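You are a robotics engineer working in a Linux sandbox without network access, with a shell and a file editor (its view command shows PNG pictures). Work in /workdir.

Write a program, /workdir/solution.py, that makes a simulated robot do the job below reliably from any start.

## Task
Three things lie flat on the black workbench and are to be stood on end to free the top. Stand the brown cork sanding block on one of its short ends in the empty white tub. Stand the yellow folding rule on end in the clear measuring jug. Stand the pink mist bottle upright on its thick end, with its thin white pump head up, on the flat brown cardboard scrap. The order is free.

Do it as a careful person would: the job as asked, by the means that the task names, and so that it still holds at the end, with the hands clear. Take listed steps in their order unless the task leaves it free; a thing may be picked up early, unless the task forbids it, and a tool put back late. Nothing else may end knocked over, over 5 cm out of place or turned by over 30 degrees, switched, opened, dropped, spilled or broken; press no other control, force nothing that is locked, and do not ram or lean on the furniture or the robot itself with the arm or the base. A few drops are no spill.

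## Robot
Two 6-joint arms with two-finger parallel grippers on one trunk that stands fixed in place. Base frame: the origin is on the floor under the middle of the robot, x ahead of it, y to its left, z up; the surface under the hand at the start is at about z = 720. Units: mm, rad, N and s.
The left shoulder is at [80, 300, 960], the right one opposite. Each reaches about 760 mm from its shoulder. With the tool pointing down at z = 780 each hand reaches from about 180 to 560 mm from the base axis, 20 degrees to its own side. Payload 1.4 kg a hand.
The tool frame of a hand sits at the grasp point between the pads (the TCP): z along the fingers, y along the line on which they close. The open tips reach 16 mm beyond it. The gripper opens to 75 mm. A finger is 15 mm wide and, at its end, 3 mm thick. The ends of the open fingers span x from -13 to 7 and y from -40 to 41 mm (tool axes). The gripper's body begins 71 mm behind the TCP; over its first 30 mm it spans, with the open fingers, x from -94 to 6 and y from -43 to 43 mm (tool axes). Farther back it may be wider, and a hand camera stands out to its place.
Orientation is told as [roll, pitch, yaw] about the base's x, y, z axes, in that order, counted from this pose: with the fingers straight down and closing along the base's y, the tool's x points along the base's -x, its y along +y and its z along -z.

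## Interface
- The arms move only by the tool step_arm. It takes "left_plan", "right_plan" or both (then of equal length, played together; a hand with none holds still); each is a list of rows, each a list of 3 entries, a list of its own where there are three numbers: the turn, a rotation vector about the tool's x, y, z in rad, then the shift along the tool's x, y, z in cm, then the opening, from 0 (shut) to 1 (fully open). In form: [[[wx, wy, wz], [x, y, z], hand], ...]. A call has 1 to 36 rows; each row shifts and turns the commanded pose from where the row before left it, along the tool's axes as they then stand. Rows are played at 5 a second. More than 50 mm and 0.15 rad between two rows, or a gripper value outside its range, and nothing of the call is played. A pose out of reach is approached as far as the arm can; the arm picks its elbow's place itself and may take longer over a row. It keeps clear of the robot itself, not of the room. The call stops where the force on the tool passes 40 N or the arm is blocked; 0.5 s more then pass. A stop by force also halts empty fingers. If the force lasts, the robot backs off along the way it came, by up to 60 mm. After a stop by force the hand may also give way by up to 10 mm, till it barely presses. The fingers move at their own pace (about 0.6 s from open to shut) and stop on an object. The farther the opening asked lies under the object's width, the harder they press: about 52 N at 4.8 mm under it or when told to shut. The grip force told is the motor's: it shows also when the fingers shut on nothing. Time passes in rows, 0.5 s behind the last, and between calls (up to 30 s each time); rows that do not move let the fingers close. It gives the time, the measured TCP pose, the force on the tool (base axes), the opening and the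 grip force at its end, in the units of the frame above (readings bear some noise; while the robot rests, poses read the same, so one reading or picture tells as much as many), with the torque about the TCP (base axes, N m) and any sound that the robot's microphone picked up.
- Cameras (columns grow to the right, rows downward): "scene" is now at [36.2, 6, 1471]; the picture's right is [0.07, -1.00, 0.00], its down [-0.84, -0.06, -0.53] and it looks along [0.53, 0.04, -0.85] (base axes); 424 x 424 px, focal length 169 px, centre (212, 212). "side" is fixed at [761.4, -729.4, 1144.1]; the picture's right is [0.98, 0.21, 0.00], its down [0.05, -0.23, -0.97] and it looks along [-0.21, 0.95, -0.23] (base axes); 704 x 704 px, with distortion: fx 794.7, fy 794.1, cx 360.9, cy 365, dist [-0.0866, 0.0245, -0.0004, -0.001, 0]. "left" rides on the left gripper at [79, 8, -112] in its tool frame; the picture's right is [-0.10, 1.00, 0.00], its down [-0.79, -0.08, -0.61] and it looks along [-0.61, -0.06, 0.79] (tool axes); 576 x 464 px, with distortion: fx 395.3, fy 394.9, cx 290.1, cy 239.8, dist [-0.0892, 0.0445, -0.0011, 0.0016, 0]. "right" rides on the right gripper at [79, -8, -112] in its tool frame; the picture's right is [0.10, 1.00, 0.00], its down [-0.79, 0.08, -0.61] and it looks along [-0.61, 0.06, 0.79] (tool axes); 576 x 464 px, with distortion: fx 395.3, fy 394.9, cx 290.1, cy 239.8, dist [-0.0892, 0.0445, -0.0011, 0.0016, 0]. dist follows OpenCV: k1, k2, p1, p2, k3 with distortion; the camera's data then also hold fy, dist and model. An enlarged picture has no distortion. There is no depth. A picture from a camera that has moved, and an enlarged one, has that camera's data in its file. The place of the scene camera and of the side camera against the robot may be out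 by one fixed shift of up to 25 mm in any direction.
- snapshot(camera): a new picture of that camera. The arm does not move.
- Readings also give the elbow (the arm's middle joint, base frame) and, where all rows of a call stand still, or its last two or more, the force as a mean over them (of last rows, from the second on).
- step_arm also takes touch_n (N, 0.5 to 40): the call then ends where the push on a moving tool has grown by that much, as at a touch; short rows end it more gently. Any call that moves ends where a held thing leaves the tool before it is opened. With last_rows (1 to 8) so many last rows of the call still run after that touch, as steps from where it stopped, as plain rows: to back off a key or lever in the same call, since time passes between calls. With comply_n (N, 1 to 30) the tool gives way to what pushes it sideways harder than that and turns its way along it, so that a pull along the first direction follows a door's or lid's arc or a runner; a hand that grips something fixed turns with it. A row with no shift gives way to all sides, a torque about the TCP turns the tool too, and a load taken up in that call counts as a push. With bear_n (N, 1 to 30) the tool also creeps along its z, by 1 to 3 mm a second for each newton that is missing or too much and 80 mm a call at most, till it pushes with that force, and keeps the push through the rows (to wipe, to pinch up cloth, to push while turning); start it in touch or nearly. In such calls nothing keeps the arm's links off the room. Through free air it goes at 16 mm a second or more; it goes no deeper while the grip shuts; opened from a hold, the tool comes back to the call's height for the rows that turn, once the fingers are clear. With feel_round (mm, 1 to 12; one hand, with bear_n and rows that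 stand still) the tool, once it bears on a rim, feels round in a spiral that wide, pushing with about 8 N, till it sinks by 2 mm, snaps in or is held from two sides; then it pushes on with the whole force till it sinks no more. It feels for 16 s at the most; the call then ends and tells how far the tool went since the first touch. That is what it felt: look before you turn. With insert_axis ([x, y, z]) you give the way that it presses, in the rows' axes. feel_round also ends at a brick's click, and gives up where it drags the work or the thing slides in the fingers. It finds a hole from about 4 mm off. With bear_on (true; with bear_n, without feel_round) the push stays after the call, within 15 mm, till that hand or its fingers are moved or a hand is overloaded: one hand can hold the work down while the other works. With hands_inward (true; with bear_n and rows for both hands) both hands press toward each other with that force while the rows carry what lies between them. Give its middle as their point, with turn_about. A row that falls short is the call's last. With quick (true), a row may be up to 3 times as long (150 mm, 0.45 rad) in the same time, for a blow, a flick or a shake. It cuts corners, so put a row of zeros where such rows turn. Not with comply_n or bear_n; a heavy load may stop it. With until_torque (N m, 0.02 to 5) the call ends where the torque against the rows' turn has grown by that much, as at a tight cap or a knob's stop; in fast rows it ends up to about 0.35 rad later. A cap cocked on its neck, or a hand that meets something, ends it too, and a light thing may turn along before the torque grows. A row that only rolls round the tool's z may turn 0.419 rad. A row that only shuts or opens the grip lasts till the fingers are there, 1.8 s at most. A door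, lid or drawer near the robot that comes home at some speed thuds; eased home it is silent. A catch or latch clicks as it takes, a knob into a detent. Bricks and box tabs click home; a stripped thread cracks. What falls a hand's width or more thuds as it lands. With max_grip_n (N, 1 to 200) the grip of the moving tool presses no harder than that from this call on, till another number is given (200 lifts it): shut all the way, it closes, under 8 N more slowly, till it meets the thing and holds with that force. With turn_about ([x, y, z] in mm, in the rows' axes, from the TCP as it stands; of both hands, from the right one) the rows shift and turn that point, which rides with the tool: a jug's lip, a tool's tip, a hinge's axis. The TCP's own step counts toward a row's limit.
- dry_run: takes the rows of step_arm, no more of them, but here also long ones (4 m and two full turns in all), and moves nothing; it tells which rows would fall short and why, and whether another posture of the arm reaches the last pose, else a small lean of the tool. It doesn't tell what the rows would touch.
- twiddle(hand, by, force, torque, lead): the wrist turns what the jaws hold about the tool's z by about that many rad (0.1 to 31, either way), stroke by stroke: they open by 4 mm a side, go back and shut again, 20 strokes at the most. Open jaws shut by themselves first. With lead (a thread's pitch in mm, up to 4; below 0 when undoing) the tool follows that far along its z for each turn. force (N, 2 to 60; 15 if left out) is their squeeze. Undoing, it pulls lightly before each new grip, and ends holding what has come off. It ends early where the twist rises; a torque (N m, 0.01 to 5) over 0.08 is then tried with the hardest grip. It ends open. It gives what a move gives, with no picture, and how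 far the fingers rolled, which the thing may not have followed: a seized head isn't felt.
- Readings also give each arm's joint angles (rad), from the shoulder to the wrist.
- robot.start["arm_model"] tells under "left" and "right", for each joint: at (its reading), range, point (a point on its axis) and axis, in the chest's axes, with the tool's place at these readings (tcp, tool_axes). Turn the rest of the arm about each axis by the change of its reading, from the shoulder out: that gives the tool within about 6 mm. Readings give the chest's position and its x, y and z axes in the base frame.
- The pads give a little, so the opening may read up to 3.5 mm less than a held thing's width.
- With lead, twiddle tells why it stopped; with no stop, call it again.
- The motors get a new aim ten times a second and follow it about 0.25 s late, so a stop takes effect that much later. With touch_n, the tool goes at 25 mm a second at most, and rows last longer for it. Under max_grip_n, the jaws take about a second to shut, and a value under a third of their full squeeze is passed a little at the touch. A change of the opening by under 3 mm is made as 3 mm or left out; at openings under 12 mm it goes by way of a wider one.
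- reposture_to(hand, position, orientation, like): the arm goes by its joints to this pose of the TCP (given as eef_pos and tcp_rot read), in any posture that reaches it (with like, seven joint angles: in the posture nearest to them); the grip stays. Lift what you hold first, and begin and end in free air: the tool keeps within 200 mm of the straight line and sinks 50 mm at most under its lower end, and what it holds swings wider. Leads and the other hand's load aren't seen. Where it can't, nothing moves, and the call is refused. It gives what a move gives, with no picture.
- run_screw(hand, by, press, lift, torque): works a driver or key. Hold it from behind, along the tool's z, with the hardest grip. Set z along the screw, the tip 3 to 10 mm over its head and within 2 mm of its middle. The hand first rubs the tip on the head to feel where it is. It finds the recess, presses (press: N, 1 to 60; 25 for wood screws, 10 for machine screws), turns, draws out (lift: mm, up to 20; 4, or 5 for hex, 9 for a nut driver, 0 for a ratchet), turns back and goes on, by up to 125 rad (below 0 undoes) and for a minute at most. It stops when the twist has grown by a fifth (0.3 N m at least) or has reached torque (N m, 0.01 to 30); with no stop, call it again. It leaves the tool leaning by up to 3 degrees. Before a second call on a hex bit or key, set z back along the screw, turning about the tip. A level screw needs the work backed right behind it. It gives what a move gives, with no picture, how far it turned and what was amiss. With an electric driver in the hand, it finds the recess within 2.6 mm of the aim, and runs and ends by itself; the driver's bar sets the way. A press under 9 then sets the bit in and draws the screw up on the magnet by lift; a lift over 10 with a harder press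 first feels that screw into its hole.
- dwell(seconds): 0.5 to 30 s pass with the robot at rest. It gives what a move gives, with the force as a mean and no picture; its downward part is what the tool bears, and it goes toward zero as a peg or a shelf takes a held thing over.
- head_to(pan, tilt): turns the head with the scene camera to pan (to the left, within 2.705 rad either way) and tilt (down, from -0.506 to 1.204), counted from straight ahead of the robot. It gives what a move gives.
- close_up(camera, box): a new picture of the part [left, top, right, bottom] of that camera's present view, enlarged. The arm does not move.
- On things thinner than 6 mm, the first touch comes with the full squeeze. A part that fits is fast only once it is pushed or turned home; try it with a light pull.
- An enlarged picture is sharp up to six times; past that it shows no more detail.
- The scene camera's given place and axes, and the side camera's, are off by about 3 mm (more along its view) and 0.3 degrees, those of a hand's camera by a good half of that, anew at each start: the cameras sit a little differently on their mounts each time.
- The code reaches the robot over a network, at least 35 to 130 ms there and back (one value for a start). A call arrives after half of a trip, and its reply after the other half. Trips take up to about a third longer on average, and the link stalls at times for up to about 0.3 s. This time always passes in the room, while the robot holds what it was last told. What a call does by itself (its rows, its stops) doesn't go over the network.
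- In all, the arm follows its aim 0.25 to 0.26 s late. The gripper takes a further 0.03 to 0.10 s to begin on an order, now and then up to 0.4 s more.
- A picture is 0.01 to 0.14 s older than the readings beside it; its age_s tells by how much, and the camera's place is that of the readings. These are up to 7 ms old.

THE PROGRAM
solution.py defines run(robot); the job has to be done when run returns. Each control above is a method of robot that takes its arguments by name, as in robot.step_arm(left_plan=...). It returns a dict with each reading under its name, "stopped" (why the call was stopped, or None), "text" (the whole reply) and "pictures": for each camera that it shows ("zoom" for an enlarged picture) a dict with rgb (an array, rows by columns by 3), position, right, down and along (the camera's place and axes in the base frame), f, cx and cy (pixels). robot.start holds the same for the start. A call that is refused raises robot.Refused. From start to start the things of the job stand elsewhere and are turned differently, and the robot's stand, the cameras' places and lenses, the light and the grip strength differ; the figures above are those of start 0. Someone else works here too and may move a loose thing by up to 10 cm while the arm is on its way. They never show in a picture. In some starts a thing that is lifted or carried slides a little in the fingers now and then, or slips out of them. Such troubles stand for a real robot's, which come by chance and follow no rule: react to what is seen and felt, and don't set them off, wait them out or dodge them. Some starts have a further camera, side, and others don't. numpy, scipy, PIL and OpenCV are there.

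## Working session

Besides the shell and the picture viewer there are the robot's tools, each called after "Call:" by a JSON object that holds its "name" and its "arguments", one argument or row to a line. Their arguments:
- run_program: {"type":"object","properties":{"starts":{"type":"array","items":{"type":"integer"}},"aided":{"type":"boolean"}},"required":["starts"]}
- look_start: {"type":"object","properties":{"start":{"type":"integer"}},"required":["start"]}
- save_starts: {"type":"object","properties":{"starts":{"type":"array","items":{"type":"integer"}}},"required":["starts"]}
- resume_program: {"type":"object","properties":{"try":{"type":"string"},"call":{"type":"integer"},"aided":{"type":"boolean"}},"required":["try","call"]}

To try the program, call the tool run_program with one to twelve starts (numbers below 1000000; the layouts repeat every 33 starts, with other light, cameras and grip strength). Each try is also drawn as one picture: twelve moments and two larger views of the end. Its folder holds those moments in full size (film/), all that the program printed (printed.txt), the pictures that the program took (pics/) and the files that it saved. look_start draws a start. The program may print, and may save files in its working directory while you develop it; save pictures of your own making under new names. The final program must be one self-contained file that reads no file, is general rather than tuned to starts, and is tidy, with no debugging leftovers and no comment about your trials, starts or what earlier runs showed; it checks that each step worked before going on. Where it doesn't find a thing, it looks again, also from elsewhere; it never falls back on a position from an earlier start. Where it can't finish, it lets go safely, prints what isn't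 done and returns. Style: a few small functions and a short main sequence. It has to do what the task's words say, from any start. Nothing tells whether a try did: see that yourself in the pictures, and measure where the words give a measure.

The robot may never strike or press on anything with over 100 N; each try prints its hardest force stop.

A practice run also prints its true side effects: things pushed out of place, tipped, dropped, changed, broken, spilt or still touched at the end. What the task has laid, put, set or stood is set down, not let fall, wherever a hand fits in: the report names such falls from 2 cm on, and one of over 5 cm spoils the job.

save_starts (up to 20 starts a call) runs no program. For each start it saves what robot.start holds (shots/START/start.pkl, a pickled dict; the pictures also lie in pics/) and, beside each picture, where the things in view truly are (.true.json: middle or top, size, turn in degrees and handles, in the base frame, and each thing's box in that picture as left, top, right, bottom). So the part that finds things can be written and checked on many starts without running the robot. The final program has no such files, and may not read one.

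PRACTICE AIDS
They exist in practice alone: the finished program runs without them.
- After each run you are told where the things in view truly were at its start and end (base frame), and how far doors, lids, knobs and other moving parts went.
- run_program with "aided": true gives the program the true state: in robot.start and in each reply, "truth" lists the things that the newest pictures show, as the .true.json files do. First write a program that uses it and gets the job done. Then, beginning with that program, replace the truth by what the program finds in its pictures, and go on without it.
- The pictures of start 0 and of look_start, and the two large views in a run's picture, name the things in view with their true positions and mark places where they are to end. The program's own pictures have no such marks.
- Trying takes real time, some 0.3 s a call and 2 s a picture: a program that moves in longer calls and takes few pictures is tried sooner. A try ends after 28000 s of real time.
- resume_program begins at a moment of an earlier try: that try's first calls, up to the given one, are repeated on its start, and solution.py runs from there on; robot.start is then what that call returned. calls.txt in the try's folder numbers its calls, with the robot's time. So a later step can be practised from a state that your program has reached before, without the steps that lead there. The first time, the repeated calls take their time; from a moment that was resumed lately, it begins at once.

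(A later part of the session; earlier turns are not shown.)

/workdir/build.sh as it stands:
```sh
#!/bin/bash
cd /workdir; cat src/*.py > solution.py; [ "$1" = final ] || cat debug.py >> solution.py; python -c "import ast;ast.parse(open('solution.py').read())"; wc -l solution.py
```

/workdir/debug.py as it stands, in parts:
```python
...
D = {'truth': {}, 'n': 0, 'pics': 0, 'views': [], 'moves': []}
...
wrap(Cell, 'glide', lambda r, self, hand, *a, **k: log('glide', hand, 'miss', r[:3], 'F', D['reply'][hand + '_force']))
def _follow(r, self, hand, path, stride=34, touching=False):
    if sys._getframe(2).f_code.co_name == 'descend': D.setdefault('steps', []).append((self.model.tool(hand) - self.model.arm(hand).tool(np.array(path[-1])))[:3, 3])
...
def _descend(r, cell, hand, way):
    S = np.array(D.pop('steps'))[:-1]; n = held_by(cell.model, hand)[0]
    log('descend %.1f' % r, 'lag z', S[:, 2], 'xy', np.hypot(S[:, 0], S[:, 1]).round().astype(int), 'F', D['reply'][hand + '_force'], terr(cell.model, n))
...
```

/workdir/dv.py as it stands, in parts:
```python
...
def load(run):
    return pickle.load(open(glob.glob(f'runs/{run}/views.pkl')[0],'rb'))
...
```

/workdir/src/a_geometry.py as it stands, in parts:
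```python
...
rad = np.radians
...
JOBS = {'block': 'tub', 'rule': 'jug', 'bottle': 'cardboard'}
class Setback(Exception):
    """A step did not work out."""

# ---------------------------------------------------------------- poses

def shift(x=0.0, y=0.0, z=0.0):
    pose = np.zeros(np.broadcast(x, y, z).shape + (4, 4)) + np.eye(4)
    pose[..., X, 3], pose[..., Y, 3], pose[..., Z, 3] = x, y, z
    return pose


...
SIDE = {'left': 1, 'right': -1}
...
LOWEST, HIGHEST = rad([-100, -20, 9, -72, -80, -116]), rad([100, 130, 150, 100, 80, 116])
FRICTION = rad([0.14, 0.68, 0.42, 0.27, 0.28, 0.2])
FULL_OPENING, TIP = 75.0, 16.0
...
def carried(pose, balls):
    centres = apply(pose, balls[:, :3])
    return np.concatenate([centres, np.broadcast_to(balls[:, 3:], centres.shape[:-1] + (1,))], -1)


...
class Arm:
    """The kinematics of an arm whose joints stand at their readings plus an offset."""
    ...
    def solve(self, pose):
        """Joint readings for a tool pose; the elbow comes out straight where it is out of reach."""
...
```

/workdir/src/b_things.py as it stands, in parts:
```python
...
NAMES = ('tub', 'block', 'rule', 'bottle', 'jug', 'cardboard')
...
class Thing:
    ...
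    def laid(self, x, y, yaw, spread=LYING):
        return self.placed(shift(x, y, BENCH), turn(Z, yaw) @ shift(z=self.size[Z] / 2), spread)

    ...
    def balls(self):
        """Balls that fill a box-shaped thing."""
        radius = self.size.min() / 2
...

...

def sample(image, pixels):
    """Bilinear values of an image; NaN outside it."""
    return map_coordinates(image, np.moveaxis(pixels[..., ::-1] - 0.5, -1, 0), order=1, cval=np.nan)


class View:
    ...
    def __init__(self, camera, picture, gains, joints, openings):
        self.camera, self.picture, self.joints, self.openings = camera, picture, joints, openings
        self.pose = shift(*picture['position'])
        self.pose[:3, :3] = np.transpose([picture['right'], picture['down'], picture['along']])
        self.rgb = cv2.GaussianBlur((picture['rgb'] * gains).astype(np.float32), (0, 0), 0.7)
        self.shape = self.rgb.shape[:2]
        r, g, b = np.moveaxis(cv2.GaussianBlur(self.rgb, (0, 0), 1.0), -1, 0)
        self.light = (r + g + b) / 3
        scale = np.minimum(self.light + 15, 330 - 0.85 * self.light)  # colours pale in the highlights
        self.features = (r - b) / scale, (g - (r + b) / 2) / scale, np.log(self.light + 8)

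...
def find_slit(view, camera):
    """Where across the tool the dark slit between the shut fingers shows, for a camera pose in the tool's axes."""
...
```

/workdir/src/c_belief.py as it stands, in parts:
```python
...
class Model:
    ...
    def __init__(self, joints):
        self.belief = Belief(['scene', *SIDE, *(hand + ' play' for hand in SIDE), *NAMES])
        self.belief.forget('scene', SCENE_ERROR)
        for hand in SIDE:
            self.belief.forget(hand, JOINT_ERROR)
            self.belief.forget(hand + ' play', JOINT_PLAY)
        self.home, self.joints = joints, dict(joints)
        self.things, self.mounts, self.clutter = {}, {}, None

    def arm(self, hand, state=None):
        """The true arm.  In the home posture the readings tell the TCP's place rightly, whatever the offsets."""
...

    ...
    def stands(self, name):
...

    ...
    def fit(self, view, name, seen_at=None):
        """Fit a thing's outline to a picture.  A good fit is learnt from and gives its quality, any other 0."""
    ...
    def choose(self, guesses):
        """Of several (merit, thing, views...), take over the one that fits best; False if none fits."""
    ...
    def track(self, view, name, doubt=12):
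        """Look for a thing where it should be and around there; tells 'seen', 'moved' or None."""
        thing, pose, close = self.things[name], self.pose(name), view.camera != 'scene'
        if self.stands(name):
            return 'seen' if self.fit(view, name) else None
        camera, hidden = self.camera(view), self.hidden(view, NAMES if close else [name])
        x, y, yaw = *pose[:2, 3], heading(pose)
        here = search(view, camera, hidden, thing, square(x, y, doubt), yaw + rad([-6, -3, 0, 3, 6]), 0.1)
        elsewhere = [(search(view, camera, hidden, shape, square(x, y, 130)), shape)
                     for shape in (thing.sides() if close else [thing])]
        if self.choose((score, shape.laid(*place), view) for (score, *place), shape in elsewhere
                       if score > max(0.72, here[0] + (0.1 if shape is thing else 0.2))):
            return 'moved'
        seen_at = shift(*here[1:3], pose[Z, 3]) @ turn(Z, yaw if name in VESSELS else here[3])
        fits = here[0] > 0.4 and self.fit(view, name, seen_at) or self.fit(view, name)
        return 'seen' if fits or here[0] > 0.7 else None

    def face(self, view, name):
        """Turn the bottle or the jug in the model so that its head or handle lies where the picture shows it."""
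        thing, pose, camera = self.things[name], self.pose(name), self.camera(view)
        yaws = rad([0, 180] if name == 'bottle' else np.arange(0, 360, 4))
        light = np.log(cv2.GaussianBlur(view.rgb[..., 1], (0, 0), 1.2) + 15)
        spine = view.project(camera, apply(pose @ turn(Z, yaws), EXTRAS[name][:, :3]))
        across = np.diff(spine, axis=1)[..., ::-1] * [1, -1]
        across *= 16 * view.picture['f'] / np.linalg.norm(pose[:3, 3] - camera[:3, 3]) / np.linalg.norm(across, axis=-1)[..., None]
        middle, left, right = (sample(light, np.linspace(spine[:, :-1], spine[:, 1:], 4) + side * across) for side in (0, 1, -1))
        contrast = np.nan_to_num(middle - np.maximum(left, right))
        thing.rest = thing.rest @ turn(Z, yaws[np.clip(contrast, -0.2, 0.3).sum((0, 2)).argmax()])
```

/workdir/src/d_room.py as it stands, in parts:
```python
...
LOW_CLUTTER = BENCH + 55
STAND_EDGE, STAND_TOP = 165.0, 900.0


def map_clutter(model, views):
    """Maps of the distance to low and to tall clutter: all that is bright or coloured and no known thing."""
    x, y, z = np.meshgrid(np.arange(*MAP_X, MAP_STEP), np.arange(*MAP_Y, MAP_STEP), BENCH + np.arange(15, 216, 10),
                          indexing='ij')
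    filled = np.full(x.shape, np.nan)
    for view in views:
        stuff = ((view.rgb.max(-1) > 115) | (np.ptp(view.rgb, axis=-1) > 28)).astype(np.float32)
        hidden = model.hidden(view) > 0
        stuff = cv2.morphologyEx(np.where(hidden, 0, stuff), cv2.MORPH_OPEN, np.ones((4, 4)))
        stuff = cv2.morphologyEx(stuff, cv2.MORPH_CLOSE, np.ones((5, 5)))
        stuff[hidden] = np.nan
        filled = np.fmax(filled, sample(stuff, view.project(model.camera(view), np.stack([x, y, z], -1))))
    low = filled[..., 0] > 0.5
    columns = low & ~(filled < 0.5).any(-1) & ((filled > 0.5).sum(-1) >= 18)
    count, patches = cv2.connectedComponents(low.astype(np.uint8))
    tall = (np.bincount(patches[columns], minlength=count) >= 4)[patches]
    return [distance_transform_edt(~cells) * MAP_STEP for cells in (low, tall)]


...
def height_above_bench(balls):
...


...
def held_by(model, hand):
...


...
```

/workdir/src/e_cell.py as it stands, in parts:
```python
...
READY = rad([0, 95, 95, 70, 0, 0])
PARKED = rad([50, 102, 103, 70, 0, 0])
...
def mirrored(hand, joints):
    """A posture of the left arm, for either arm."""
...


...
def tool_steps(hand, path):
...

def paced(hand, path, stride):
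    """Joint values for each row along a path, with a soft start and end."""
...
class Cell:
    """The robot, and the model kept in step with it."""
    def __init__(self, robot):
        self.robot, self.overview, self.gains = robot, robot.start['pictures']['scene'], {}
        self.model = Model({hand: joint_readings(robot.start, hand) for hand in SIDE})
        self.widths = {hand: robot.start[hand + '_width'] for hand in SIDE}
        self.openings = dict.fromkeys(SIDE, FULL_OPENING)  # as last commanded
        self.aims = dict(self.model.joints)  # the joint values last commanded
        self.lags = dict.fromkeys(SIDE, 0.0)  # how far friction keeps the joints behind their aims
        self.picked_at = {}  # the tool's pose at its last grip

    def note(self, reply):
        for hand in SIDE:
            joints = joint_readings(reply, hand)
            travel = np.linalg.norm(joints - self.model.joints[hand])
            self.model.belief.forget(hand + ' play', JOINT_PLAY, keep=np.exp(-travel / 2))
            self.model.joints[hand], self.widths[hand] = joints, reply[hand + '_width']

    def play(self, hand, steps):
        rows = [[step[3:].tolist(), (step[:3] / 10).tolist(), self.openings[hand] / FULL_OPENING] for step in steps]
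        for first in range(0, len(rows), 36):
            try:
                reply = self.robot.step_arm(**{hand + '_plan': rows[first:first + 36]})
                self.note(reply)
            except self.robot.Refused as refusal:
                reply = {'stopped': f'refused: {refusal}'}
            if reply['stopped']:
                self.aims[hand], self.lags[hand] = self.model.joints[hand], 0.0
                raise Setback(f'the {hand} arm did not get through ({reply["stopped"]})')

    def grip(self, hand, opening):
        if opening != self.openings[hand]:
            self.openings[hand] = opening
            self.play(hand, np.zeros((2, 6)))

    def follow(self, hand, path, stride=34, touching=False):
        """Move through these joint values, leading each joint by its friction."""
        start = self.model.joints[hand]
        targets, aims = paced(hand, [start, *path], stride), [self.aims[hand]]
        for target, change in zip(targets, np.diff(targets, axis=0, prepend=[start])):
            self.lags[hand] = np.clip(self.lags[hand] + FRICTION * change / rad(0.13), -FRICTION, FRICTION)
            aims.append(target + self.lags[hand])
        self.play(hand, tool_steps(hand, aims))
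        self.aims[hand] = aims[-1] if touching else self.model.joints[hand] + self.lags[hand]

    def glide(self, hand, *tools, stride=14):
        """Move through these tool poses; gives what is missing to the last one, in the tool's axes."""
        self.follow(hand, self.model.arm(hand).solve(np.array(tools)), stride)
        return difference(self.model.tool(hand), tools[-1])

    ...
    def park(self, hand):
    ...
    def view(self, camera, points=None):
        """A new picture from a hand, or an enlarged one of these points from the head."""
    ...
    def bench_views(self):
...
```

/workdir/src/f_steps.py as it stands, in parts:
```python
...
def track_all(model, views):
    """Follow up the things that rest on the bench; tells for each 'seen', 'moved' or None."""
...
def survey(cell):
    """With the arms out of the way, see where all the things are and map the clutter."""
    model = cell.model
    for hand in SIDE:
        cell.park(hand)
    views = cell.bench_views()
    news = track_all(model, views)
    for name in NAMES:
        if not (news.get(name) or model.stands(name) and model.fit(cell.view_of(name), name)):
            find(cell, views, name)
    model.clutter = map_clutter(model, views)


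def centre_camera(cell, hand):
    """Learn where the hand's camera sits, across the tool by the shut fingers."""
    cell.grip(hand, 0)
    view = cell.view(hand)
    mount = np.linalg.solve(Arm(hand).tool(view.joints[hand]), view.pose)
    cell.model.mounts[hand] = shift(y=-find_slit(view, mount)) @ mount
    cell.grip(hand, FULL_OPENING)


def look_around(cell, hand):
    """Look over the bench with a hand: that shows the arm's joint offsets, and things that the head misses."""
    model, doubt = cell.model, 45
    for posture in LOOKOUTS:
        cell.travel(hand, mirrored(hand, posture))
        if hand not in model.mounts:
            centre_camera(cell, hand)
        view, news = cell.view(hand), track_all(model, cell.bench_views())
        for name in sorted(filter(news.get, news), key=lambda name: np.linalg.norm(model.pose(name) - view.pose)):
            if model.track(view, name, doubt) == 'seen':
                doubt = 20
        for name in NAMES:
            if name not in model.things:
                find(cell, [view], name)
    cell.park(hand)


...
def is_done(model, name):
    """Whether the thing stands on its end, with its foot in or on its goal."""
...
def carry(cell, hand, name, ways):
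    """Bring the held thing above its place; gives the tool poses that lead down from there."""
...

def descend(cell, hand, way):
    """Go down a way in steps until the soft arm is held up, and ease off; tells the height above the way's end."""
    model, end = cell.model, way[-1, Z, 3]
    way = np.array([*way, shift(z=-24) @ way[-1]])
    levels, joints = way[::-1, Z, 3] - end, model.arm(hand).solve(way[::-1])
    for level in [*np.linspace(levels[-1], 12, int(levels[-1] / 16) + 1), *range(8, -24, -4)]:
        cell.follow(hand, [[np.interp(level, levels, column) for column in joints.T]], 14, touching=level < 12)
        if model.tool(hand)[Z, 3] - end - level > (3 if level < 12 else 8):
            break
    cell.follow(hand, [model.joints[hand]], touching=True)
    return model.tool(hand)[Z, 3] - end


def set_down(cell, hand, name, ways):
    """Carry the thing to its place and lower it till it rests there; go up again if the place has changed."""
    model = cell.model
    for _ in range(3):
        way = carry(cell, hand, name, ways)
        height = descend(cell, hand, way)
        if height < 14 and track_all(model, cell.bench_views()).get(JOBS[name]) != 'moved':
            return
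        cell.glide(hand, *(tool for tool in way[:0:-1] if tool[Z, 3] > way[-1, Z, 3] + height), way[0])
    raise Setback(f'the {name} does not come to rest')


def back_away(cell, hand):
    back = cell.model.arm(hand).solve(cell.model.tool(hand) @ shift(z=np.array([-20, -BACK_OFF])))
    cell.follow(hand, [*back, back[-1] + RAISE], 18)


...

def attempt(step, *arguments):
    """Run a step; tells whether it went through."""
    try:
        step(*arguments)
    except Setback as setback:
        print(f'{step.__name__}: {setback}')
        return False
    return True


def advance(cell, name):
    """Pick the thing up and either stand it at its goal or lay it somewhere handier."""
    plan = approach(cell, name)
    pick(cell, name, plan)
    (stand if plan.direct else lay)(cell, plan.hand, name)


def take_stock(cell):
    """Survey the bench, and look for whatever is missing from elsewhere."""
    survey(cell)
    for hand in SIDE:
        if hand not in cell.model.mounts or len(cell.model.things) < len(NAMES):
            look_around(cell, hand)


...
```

View /workdir/m.png

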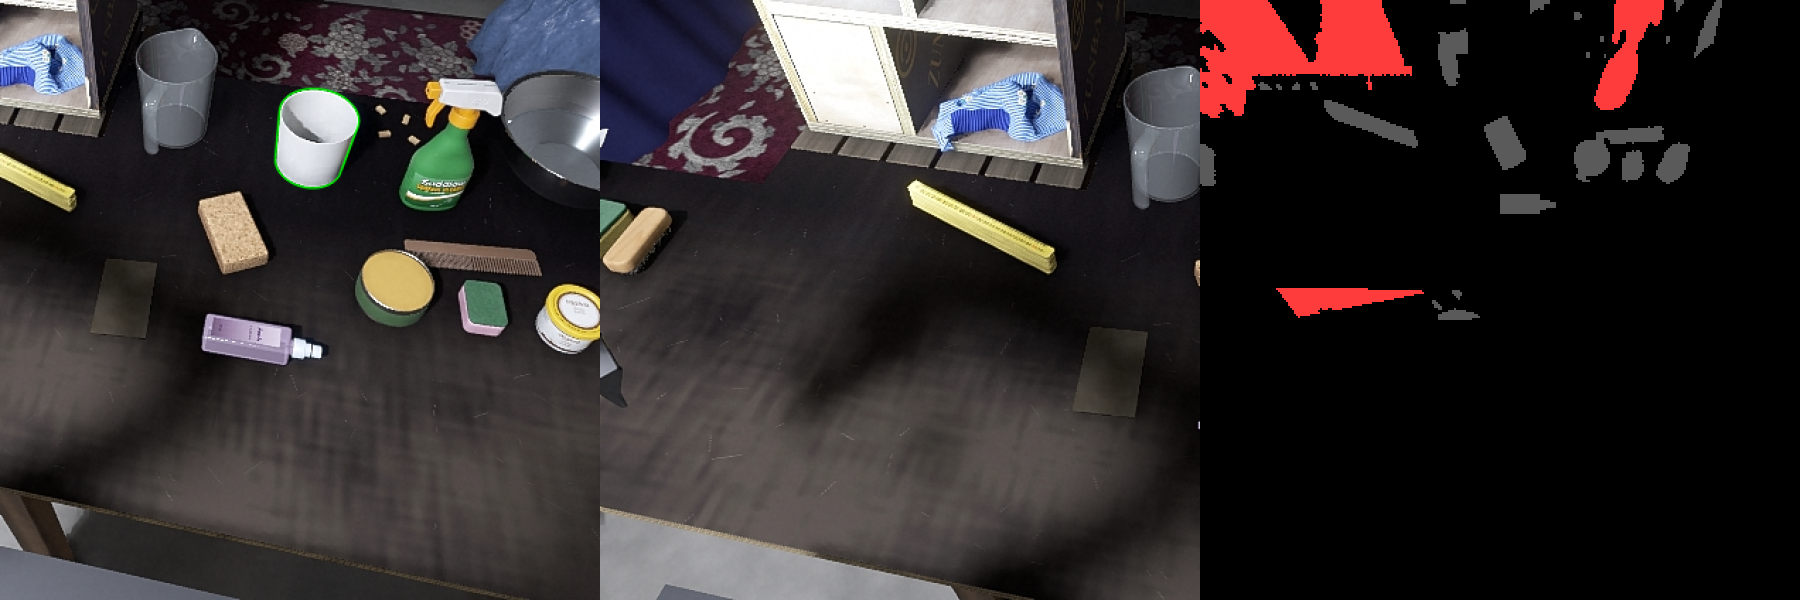

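```bash
cd /workdir; cat > ed.py <<'EOF'
def sub(f,a,b):
    f=f if '.' in f else __import__('glob').glob(f'src/{f}_*.py')[0]
    s=open(f).read(); assert s.count(a)==1,(f,a,s.count(a)); open(f,'w').write(s.replace(a,b))
def span(f,a,z,b):
    f=f if '.' in f else __import__('glob').glob(f'src/{f}_*.py')[0]
    s=open(f).read(); assert s.count(a)==1,(f,a,s.count(a)); i=s.index(a); j=s.index(z,i+1) if z else len(s); open(f,'w').write(s[:i]+b+s[j:])
EOF
python - <<'EOF'
from ed import *
sub('d',"STAND_EDGE, STAND_TOP = 165.0, 900.0\n","STAND_EDGE, STAND_TOP = 165.0, 900.0\nNEAR_ZONE = 330.0  # nearer than this, what looks tall is the floor in front of the bench\n")
sub('d',"columns = low & ~(filled < 0.5).any(-1) & ((filled > 0.5).sum(-1) >= 18)","columns = low & ~(filled < 0.5).any(-1) & ((filled > 0.5).sum(-1) >= 18) & (x[..., 0] > NEAR_ZONE)")
sub('c',"self.things, self.mounts, self.clutter = {}, {}, None","self.things, self.mounts, self.clutter = {}, {}, np.full((2, 1, 1), np.inf)")
span('c',"        fits = here[0] > 0.4 and","\n    def face",'''        if here[0] > 0.4 and self.fit(view, name, seen_at) or self.fit(view, name):
            return 'seen'
        if here[0] > 0.7:
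            self.choose([(0, thing.laid(*here[1:]), view)])
            return 'seen'
        return None
''')
span('e',"        self.aims = dict(self.model.joints)","\n    def note",'''        self.targets = dict(self.model.joints)  # where the joints were last meant to go
        self.aims = dict(self.model.joints)  # what they were told: the targets plus lags and sags
        self.lags = dict.fromkeys(SIDE, 0.0)  # how far friction keeps the joints behind
        self.sags = dict.fromkeys(SIDE, 0.0)  # how far the load does
        self.picked_at = {}  # the tool's pose at its last grip
        for hand in SIDE:
            tool = Arm(hand).tool(self.model.joints[hand])
            self.model.mounts[hand] = np.linalg.solve(tool, camera_pose(robot.start['pictures'][hand]))
''')
sub('e',"                self.aims[hand], self.lags[hand] = self.model.joints[hand], 0.0\n","                self.targets[hand] = self.aims[hand] = self.model.joints[hand]\n                self.lags[hand] = self.sags[hand] = 0.0\n")
sub('e',"            self.openings[hand] = opening\n","            self.openings[hand], self.sags[hand] = opening, 0.0\n")
span('e',"    def follow(","    def glide",'''    def follow(self, hand, path, stride=34, learn=0.5):
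        """Move through these joint values, and put that share of the miss at the end down to the load."""
        start = self.targets[hand]
        targets, aims = paced(hand, [start, *path], stride), [self.aims[hand]]
        for target, change in zip(targets, np.diff(targets, axis=0, prepend=[start])):
            self.lags[hand] = np.clip(self.lags[hand] + FRICTION * change / rad(0.13), -FRICTION, FRICTION)
            aims.append(target + self.lags[hand] + self.sags[hand])
        self.play(hand, tool_steps(hand, aims))
        self.targets[hand], self.aims[hand] = targets[-1], aims[-1]
        self.sags[hand] = self.sags[hand] + learn * (targets[-1] - self.model.joints[hand])

    def ease_off(self, hand):
        self.targets[hand] = self.model.joints[hand]
        self.follow(hand, [self.targets[hand]], learn=0)

''')
sub('b','''        self.pose = shift(*picture['position'])
        self.pose[:3, :3] = np.transpose([picture['right'], picture['down'], picture['along']])
''','''        self.pose = camera_pose(picture)
''')
sub('b',"def sample(image, pixels):",'''def camera_pose(picture):
    pose = shift(*picture['position'])
    pose[:3, :3] = np.transpose([picture['right'], picture['down'], picture['along']])
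    return pose


def sample(image, pixels):''')
sub('a',"[0.14, 0.68, 0.42, 0.27, 0.28, 0.2]","[0.16, 0.7, 0.3, 0.2, 0.24, 0.22]")
sub('f','''    for hand in SIDE:
        cell.park(hand)
    views = cell.bench_views()''','''    for hand in SIDE:
        attempt(cell.park, hand)
    views = cell.bench_views()''')
span('f',"def centre_camera","def look_around",'''def centre_camera(cell, hand):
    """Learn from the shut fingers where the hand's camera sits across the tool."""
    mount = cell.model.mounts[hand]
    cell.grip(hand, 0)
    cell.model.mounts[hand] = shift(y=-find_slit(cell.view(hand), mount)) @ mount
    cell.grip(hand, FULL_OPENING)


''')
sub('f','''        if hand not in model.mounts:
            centre_camera(cell, hand)
''','')
span('f',"def descend(","def back_away",'''def descend(cell, hand, way):
    """Go down a way, and beyond it, in steps until the soft arm is held up."""
    model, end, heights = cell.model, way[-1, Z, 3], [np.inf, np.inf]
    way = np.array([*way, shift(z=-28) @ way[-1]])
    levels, joints = way[::-1, Z, 3] - end, model.arm(hand).solve(way[::-1])
    for level in [*np.linspace(levels[-1], 12, int(levels[-1] / 16) + 1), *range(8, -28, -4)]:
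        target = [np.interp(level, levels, column) for column in joints.T]
        cell.follow(hand, [target], 14, learn=0.5 * (12 < level < levels[-1]))
        heights.append(model.tool(hand)[Z, 3] - end)
        if heights[-1] - level > (5 if heights[-3] - heights[-1] < 3.5 else 16):
            break
    cell.ease_off(hand)


def set_down(cell, hand, name, ways):
    """Carry the thing to its place and lower it till it rests there; go up again if the place has changed."""
    model = cell.model
    for _ in range(3):
        way = carry(cell, hand, name, ways)
        descend(cell, hand, way)
        landed = height_above_bench(carried(model.pose(name), model.things[name].balls())) < 18
        if landed and track_all(model, cell.bench_views()).get(JOBS[name]) != 'moved':
            return
        cell.glide(hand, *(tool for tool in way[:0:-1] if tool[Z, 3] > model.tool(hand)[Z, 3]), way[0])
    raise Setback(f'the {name} does not come to rest')


''')
s=open('src/f_steps.py').read(); i=s.index('def attempt('); j=s.index('def advance('); att=s[i:j]
open('src/f_steps.py','w').write(s[:i]+s[j:])
sub('a',"# ---------------------------------------------------------------- poses",att+"# ---------------------------------------------------------------- poses")
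span('f',"def take_stock",None,'''def take_stock(cell, thorough=False):
    """Survey the bench, and look for whatever is missing from elsewhere."""
    survey(cell)
    for hand in SIDE:
        if thorough or len(cell.model.things) < len(NAMES):
            attempt(look_around, cell, hand)


def run(robot):
    cell = Cell(robot)
    model, tries = cell.model, dict.fromkeys(JOBS, 0)
    for hand in SIDE:
        attempt(centre_camera, cell, hand)
        attempt(cell.follow, hand, [READY, mirrored(hand, PARKED)])
    take_stock(cell, thorough=True)
    while open_jobs := [name for name in JOBS if not is_done(model, name) and tries[name] < 10]:
        name = min(open_jobs, key=lambda name: tries[name] // 5)
        tries[name] += 1
        if not (name in model.things and JOBS[name] in model.things):
            tries[name] += 4
        elif not attempt(advance, cell, name):
            for hand in SIDE:
                any(attempt(free_hand, cell, hand) for _ in range(3))
        take_stock(cell)
    for name in JOBS:
        if not is_done(model, name):
            print(f'Not done: the {name} does not stand at the {JOBS[name]}.')
''')
sub('debug.py',"def _follow(r, self, hand, path, stride=34, touching=False):","def _follow(r, self, hand, path, *a, **k):")
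sub('debug.py',"S = np.array(D.pop('steps'))[:-1]; n = held_by(cell.model, hand)[0]","S = np.array(D.pop('steps')); n = held_by(cell.model, hand)[0]; r = height_above_bench(carried(cell.model.pose(n), cell.model.things[n].balls())) - 4 * cell.model.stands(n)")
EOF
./build.sh; python -V
```

```text
1311 solution.py
Python 3.13.15
```

Call:
{"name": "run_program", "arguments": {
  "starts": [13,18,30,106,107,108],
  "aided": true
}}

```text
start 13: the program ran to its end; ended at 322 s after 244 calls; force stops 0; side effects: none; picture: runs/015_start13/film.png
truly, at the start (base frame, mm): sanding block middle [607.0, 35.0, 735.0], turned 27.0 degrees; small tub middle [769.0, -64.0, 770.0], turned 124.0 degrees; folding rule middle [655.0, 375.0, 737.0], turned -110.0 degrees; measuring jug middle [793.0, 154.0, 792.0], turned 167.0 degrees; mist bottle middle [450.0, -4.0, 737.0], turned 0.0 degrees; cardboard scrap middle [487.0, 159.0, 722.0], turned -176.0 degrees; lid middle [545.0, -390.0, 768.0], turned -90.0 degrees; waxing sponge middle [550.0, -290.0, 735.0]; body butter jar middle [545.0, -390.0, 745.0], turned -90.0 degrees; lid middle [545.0, -500.0, 864.0], turned -90.0 degrees; tin of wax middle [555.0, -180.0, 740.0], turned -90.0 degrees; hair spray can middle [545.0, -500.0, 797.0], turned -90.0 degrees; mist button middle [450.0, -86.0, 737.0], slid to -0.0 (shut 0.0, open 5.0); comb middle [635.0, -290.0, 722.0], turned -85.0 degrees; pump head middle [450.0, -18.0, 737.0], turned 0.0 degrees; lid middle [635.0, -515.0, 794.0], turned -90.0 degrees
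truly, at the end (base frame, mm): sanding block middle [773.0, -67.0, 779.0], turned -118.0 degrees; small tub middle [768.0, -66.0, 770.0], turned 122.0 degrees; folding rule middle [798.0, 156.0, 841.0], turned 155.0 degrees; measuring jug middle [793.0, 154.0, 792.0], turned 167.0 degrees; mist bottle middle [491.0, 161.0, 778.0], turned 137.0 degrees; cardboard scrap middle [487.0, 159.0, 722.0], turned -176.0 degrees; lid middle [545.0, -500.0, 864.0], turned -90.0 degrees; hair spray can middle [545.0, -500.0, 797.0], turned -90.0 degrees; lid middle [545.0, -390.0, 768.0], turned -90.0 degrees; body butter jar middle [545.0, -390.0, 745.0], turned -90.0 degrees; lid middle [635.0, -515.0, 794.0], turned -90.0 degrees; waxing sponge middle [550.0, -290.0, 735.0]
truly, parts that move: mist button slides from 0 (shut) to 5 (open) mm: -0 at the start, -0 to -0 on the way, -0 at the end; spray cleaner trigger turns from 0 (shut) to 20 (open) degrees: -0 at the start, -0 to -0 on the way, -0 at the end; plywood drawer slides from 0 (shut) to 190 (open) mm: 0 at the start, 0 to 0 on the way, 0 at the end
advance: the block is not under the hand

start 18: the program ran to its end; ended at 392 s after 301 calls; force stops 0; side effects: none; picture: runs/015_start18/film.png
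truly, at the start (base frame, mm): sanding block middle [569.0, -152.0, 735.0], turned -167.0 degrees; small tub middle [742.0, -147.0, 770.0], turned 46.0 degrees; folding rule middle [677.0, 326.0, 737.0], turned 112.0 degrees; measuring jug middle [669.0, 47.0, 792.0], turned -170.0 degrees; mist bottle middle [400.0, -104.0, 737.0], turned 0.0 degrees; cardboard scrap middle [431.0, 82.0, 722.0], turned -52.0 degrees; tin of wax middle [505.0, -280.0, 740.0], turned -90.0 degrees; mist button middle [400.0, -186.0, 737.0], slid to -0.0 (shut 0.0, open 5.0); waxing sponge middle [500.0, -390.0, 735.0]; pump head middle [400.0, -118.0, 737.0], turned 0.0 degrees; lid middle [495.0, -490.0, 768.0], turned -90.0 degrees; body butter jar middle [495.0, -490.0, 745.0], turned -90.0 degrees; comb middle [585.0, -390.0, 722.0], turned -85.0 degrees; spray cleaner trigger middle [675.0, -300.0, 900.0], turned to -0.0 degrees (shut 0.0, open 20.0); spray cleaner middle [680.0, -330.0, 832.0], turned -80.0 degrees; lid middle [495.0, -600.0, 864.0], turned -90.0 degrees
truly, at the end (base frame, mm): sanding block middle [750.0, -148.0, 779.0], turned -166.0 degrees; small tub middle [742.0, -147.0, 770.0], turned 46.0 degrees; folding rule middle [693.0, 48.0, 841.0], turned 133.0 degrees; measuring jug middle [669.0, 47.0, 792.0], turned -170.0 degrees; mist bottle middle [437.0, 87.0, 778.0], turned 137.0 degrees; cardboard scrap middle [431.0, 82.0, 722.0], turned -52.0 degrees; lid middle [495.0, -600.0, 864.0], turned -90.0 degrees; lid middle [495.0, -490.0, 768.0], turned -90.0 degrees; hair spray can middle [495.0, -600.0, 797.0], turned -90.0 degrees; body butter jar middle [495.0, -490.0, 745.0], turned -90.0 degrees; waxing sponge middle [500.0, -390.0, 735.0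]; small scrubbing brush middle [495.0, 693.0, 737.0], turned 2.0 degrees; lid middle [585.0, -615.0, 794.0], turned -90.0 degrees; tin of wax middle [505.0, -280.0, 740.0], turned -90.0 degrees; oil dropper bottle middle [585.0, -615.0, 760.0], turned -90.0 degrees; comb middle [585.0, -390.0, 722.0], turned -85.0 degrees
truly, parts that move: mist button slides from 0 (shut) to 5 (open) mm: -0 at the start, -0 to -0 on the way, -0 at the end; spray cleaner trigger turns from 0 (shut) to 20 (open) degrees: -0 at the start, -0 to -0 on the way, -0 at the end; plywood drawer slides from 0 (shut) to 190 (open) mm: 0 at the start, 0 to 0 on the way, 0 at the end
advance: the block is not under the hand
advance: there is no way to set the block down
advance: the right arm did not get through (stopped in row 7 (right hand): the held thing left the tool; the commanded pose is now the measured one)

start 30: the program ran to its end; ended at 534 s after 374 calls; force stops 6, the hardest at 40 N; side effects: none; picture: runs/015_start30/film.png
truly, at the start (base frame, mm): sanding block middle [584.0, 75.0, 735.0], turned 163.0 degrees; small tub middle [768.0, -82.0, 770.0], turned 3.0 degrees; folding rule middle [676.0, 347.0, 737.0], turned -114.0 degrees; measuring jug middle [785.0, 121.0, 792.0], turned -21.0 degrees; mist bottle middle [450.0, -4.0, 737.0], turned 0.0 degrees; cardboard scrap middle [507.0, 311.0, 722.0], turned 139.0 degrees; lid middle [545.0, -390.0, 768.0], turned -90.0 degrees; waxing sponge middle [550.0, -290.0, 735.0]; body butter jar middle [545.0, -390.0, 745.0], turned -90.0 degrees; lid middle [545.0, -500.0, 864.0], turned -90.0 degrees; tin of wax middle [555.0, -180.0, 740.0], turned -90.0 degrees; hair spray can middle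 [545.0, -500.0, 797.0], turned -90.0 degrees; mist button middle [450.0, -86.0, 737.0], slid to -0.0 (shut 0.0, open 5.0); comb middle [635.0, -290.0, 722.0], turned -85.0 degrees; pump head middle [450.0, -18.0, 737.0], turned 0.0 degrees; spray cleaner trigger middle [725.0, -200.0, 900.0], turned to -0.0 degrees (shut 0.0, open 20.0)
truly, at the end (base frame, mm): sanding block middle [765.0, -83.0, 779.0], turned -37.0 degrees; small tub middle [768.0, -82.0, 770.0], turned 2.0 degrees; folding rule middle [780.0, 124.0, 841.0], turned -16.0 degrees; measuring jug middle [785.0, 121.0, 792.0], turned -21.0 degrees; mist bottle middle [517.0, 313.0, 778.0], turned 51.0 degrees; cardboard scrap middle [508.0, 311.0, 722.0], turned 139.0 degrees; lid middle [545.0, -500.0, 864.0], turned -90.0 degrees; mist button middle [517.0, 313.0, 860.0], slid to -0.0 (shut 0.0, open 5.0); pump head middle [517.0, 313.0, 792.0], turned 51.0 degrees; hair spray can middle [545.0, -500.0, 797.0], turned -90.0 degrees; lid middle [545.0, -390.0, 768.0], turned -90.0 degrees; body butter jar middle [545.0, -390.0, 745.0], turned -90.0 degrees
truly, parts that move: mist button slides from 0 (shut) to 5 (open) mm: -0 at the start, -0 to -0 on the way, -0 at the end; spray cleaner trigger turns from 0 (shut) to 20 (open) degrees: -0 at the start, -0 to -0 on the way, -0 at the end; plywood drawer slides from 0 (shut) to 190 (open) mm: 0 at the start, 0 to 0 on the way, 0 at the end
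advance: there is no way to set the block down
free_hand: the right arm did not get through (stopped in row 21 (right hand): the held thing left the tool; the commanded pose is now the measured one)
advance: the left arm did not get through (stopped in row 9 (left hand): the force on the tool passed its limit at 40 N (the readings are from after the stop); the commanded pose is now the measured one)
free_hand: the left arm did not get through (stopped in row 6 (left hand): the force on the tool passed its limit at 40 N (the readings are from after the stop); the commanded pose is now the measured one)
free_hand: the left arm did not get through (stopped in row 5 (left hand): the force on the tool passed its limit at 40 N (the readings are from after the stop); the commanded pose is now the measured one)
free_hand: the left arm did not get through (stopped in row 4 (left hand): the force on the tool passed its limit at 40 N (the readings are from after the stop); the commanded pose is now the measured one)
advance: the left arm did not get through (stopped in row 2 (left hand): the force on the tool passed its limit at 40 N (the readings are from after the stop); the commanded pose is now the measured one)
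free_hand: the left arm did not get through (stopped in row 8 (left hand): the force on the tool passed its limit at 40 N (the readings are from after the stop); the commanded pose is now the measured one)
advance: the rule is not under the hand
advance: the rule is not under the hand

start 106: the program ran to its end; ended at 296 s after 227 calls; force stops 0; side effects: none; picture: runs/015_start106/film.png
truly, at the start (base frame, mm): sanding block middle [493.0, -122.0, 735.0], turned -152.0 degrees; small tub middle [700.0, -171.0, 770.0], turned -120.0 degrees; folding rule middle [609.0, 284.0, 737.0], turned 133.0 degrees; measuring jug middle [707.0, 18.0, 792.0], turned 18.0 degrees; mist bottle middle [400.0, -104.0, 737.0], turned 0.0 degrees; cardboard scrap middle [447.0, 188.0, 722.0], turned 13.0 degrees; tin of wax middle [505.0, -280.0, 740.0], turned -90.0 degrees; mist button middle [400.0, -186.0, 737.0], slid to -0.0 (shut 0.0, open 5.0); waxing sponge middle [500.0, -390.0, 735.0]; pump head middle [400.0, -118.0, 737.0], turned 0.0 degrees; lid middle [495.0, -490.0, 768.0], turned -90.0 degrees; body butter jar middle [495.0, -490.0, 745.0], turned -90.0 degrees; comb middle [585.0, -390.0, 722.0], turned -85.0 degrees; spray cleaner trigger middle [675.0, -300.0, 900.0], turned to -0.0 degrees (shut 0.0, open 20.0); spray cleaner middle [680.0, -330.0, 832.0], turned -80.0 degrees; hair spray can middle [495.0, -600.0, 797.0], turned -90.0 degrees
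truly, at the end (base frame, mm): sanding block middle [705.0, -171.0, 779.0], turned -131.0 degrees; small tub middle [700.0, -171.0, 770.0], turned -120.0 degrees; folding rule middle [703.0, 11.0, 841.0], turned -7.0 degrees; measuring jug middle [707.0, 18.0, 792.0], turned 18.0 degrees; mist bottle middle [449.0, 193.0, 778.0], turned 143.0 degrees; cardboard scrap middle [447.0, 188.0, 722.0], turned 13.0 degrees; lid middle [495.0, -600.0, 864.0], turned -90.0 degrees; lid middle [495.0, -490.0, 768.0], turned -90.0 degrees; hair spray can middle [495.0, -600.0, 797.0], turned -90.0 degrees; body butter jar middle [495.0, -490.0, 745.0], turned -90.0 degrees; waxing sponge middle [500.0, -390.0, 735.0]; mist button middle [449.0, 193.0, 860.0], slid to -0.0 (shut 0.0, open 5.0); small scrubbing brush middle [495.0, 693.0, 737.0], turned 2.0 degrees; pump head middle [449.0, 193.0, 792.0], turned 143.0 degrees; tin of wax middle [505.0, -280.0, 740.0], turned -90.0 degrees; oil dropper bottle middle [585.0, -615.0, 760.0], turned -90.0 degrees
truly, parts that move: mist button slides from 0 (shut) to 5 (open) mm: -0 at the start, -0 to -0 on the way, -0 at the end; spray cleaner trigger turns from 0 (shut) to 20 (open) degrees: -0 at the start, -0 to -0 on the way, -0 at the end; plywood drawer slides from 0 (shut) to 190 (open) mm: 0 at the start, 0 to 0 on the way, 0 at the end
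advance: the right arm did not get through (stopped in row 7 (right hand): the held thing left the tool; the commanded pose is now the measured one)

start 107: the program ran to its end; ended at 268 s after 210 calls; force stops 0; side effects: none; picture: runs/015_start107/film.png
truly, at the start (base frame, mm): sanding block middle [498.0, -113.0, 735.0], turned -154.0 degrees; small tub middle [688.0, -208.0, 770.0], turned 88.0 degrees; folding rule middle [467.0, 266.0, 737.0], turned 14.0 degrees; measuring jug middle [779.0, -20.0, 792.0], turned -66.0 degrees; mist bottle middle [400.0, -104.0, 737.0], turned 0.0 degrees; cardboard scrap middle [487.0, 79.0, 722.0], turned 78.0 degrees; tin of wax middle [505.0, -280.0, 740.0], turned -90.0 degrees; mist button middle [400.0, -186.0, 737.0], slid to -0.0 (shut 0.0, open 5.0); waxing sponge middle [500.0, -390.0, 735.0]; pump head middle [400.0, -118.0, 737.0], turned 0.0 degrees; lid middle [495.0, -490.0, 768.0], turned -90.0 degrees; body butter jar middle [495.0, -490.0, 745.0], turned -90.0 degrees; comb middle [585.0, -390.0, 722.0], turned -85.0 degrees; spray cleaner trigger middle [675.0, -300.0, 900.0], turned to -0.0 degrees (shut 0.0, open 20.0); spray cleaner middle [680.0, -330.0, 832.0], turned -80.0 degrees; hair spray can middle [495.0, -600.0, 797.0], turned -90.0 degrees
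truly, at the end (base frame, mm): sanding block middle [693.0, -209.0, 779.0], turned -141.0 degrees; small tub middle [688.0, -208.0, 770.0], turned 88.0 degrees; folding rule middle [760.0, 2.0, 841.0], turned -125.0 degrees; measuring jug middle [779.0, -20.0, 792.0], turned -66.0 degrees; mist bottle middle [494.0, 82.0, 778.0], turned 133.0 degrees; cardboard scrap middle [488.0, 80.0, 722.0], turned 78.0 degrees; lid middle [495.0, -600.0, 864.0], turned -90.0 degrees; lid middle [495.0, -490.0, 768.0], turned -90.0 degrees; hair spray can middle [495.0, -600.0, 797.0], turned -90.0 degrees; body butter jar middle [495.0, -490.0, 745.0], turned -90.0 degrees; waxing sponge middle [500.0, -390.0, 735.0]; small scrubbing brush middle [495.0, 693.0, 737.0], turned 2.0 degrees; tin of wax middle [505.0, -280.0, 740.0], turned -90.0 degrees; oil dropper bottle middle [585.0, -615.0, 760.0], turned -90.0 degrees; comb middle [585.0, -390.0, 722.0], turned -85.0 degrees
truly, parts that move: mist button slides from 0 (shut) to 5 (open) mm: -0 at the start, -0 to -0 on the way, -0 at the end; spray cleaner trigger turns from 0 (shut) to 20 (open) degrees: -0 at the start, -0 to -0 on the way, -0 at the end; plywood drawer slides from 0 (shut) to 190 (open) mm: 0 at the start, 0 to 0 on the way, 0 at the end

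start 108: the program ran to its end; ended at 383 s after 277 calls; force stops 0; side effects: none; picture: runs/015_start108/film.png
truly, at the start (base frame, mm): sanding block middle [564.0, 57.0, 735.0], turned 103.0 degrees; small tub middle [565.0, -91.0, 770.0], turned 152.0 degrees; folding rule middle [550.0, 328.0, 737.0], turned -37.0 degrees; measuring jug middle [788.0, 34.0, 792.0], turned 78.0 degrees; mist bottle middle [400.0, -54.0, 737.0], turned 0.0 degrees; cardboard scrap middle [440.0, 119.0, 722.0], turned -18.0 degrees; waxing sponge middle [500.0, -340.0, 735.0]; tin of wax middle [505.0, -230.0, 740.0], turned -90.0 degrees; lid middle [495.0, -440.0, 768.0], turned -90.0 degrees; mist button middle [400.0, -136.0, 737.0], slid to -0.0 (shut 0.0, open 5.0); body butter jar middle [495.0, -440.0, 745.0], turned -90.0 degrees; pump head middle [400.0, -68.0, 737.0], turned 0.0 degrees; comb middle [585.0, -340.0, 722.0], turned -85.0 degrees; lid middle [495.0, -550.0, 864.0], turned -90.0 degrees; spray cleaner trigger middle [675.0, -250.0, 900.0], turned to -0.0 degrees (shut 0.0, open 20.0); hair spray can middle [495.0, -550.0, 797.0], turned -90.0 degrees
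truly, at the end (base frame, mm): sanding block middle [566.0, -93.0, 779.0], turned 128.0 degrees; small tub middle [565.0, -91.0, 770.0], turned 152.0 degrees; folding rule middle [777.0, 23.0, 841.0], turned 61.0 degrees; measuring jug middle [788.0, 34.0, 792.0], turned 78.0 degrees; mist bottle middle [445.0, 129.0, 778.0], turned 140.0 degrees; cardboard scrap middle [440.0, 119.0, 722.0], turned -18.0 degrees; lid middle [495.0, -550.0, 864.0], turned -90.0 degrees; hair spray can middle [495.0, -550.0, 797.0], turned -90.0 degrees; lid middle [495.0, -440.0, 768.0], turned -90.0 degrees; body butter jar middle [495.0, -440.0, 745.0], turned -90.0 degrees; waxing sponge middle [500.0, -340.0, 735.0]; lid middle [585.0, -565.0, 794.0], turned -90.0 degrees; oil dropper bottle middle [585.0, -565.0, 760.0], turned -90.0 degrees; small scrubbing brush middle [495.0, 743.0, 737.0], turned 2.0 degrees; mist button middle [445.0, 129.0, 860.0], slid to -0.0 (shut 0.0, open 5.0); tin of wax middle [505.0, -230.0, 740.0], turned -90.0 degrees
truly, parts that move: mist button slides from 0 (shut) to 5 (open) mm: -0 at the start, -0 to -0 on the way, -0 at the end; spray cleaner trigger turns from 0 (shut) to 20 (open) degrees: -0 at the start, -0 to -0 on the way, -0 at the end; plywood drawer slides from 0 (shut) to 190 (open) mm: 0 at the start, 0 to 0 on the way, 0 at the end
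advance: the block is not under the hand
advance: the left arm did not get through (stopped in row 6 (left hand): the held thing left the tool; the commanded pose is now the measured one)
```

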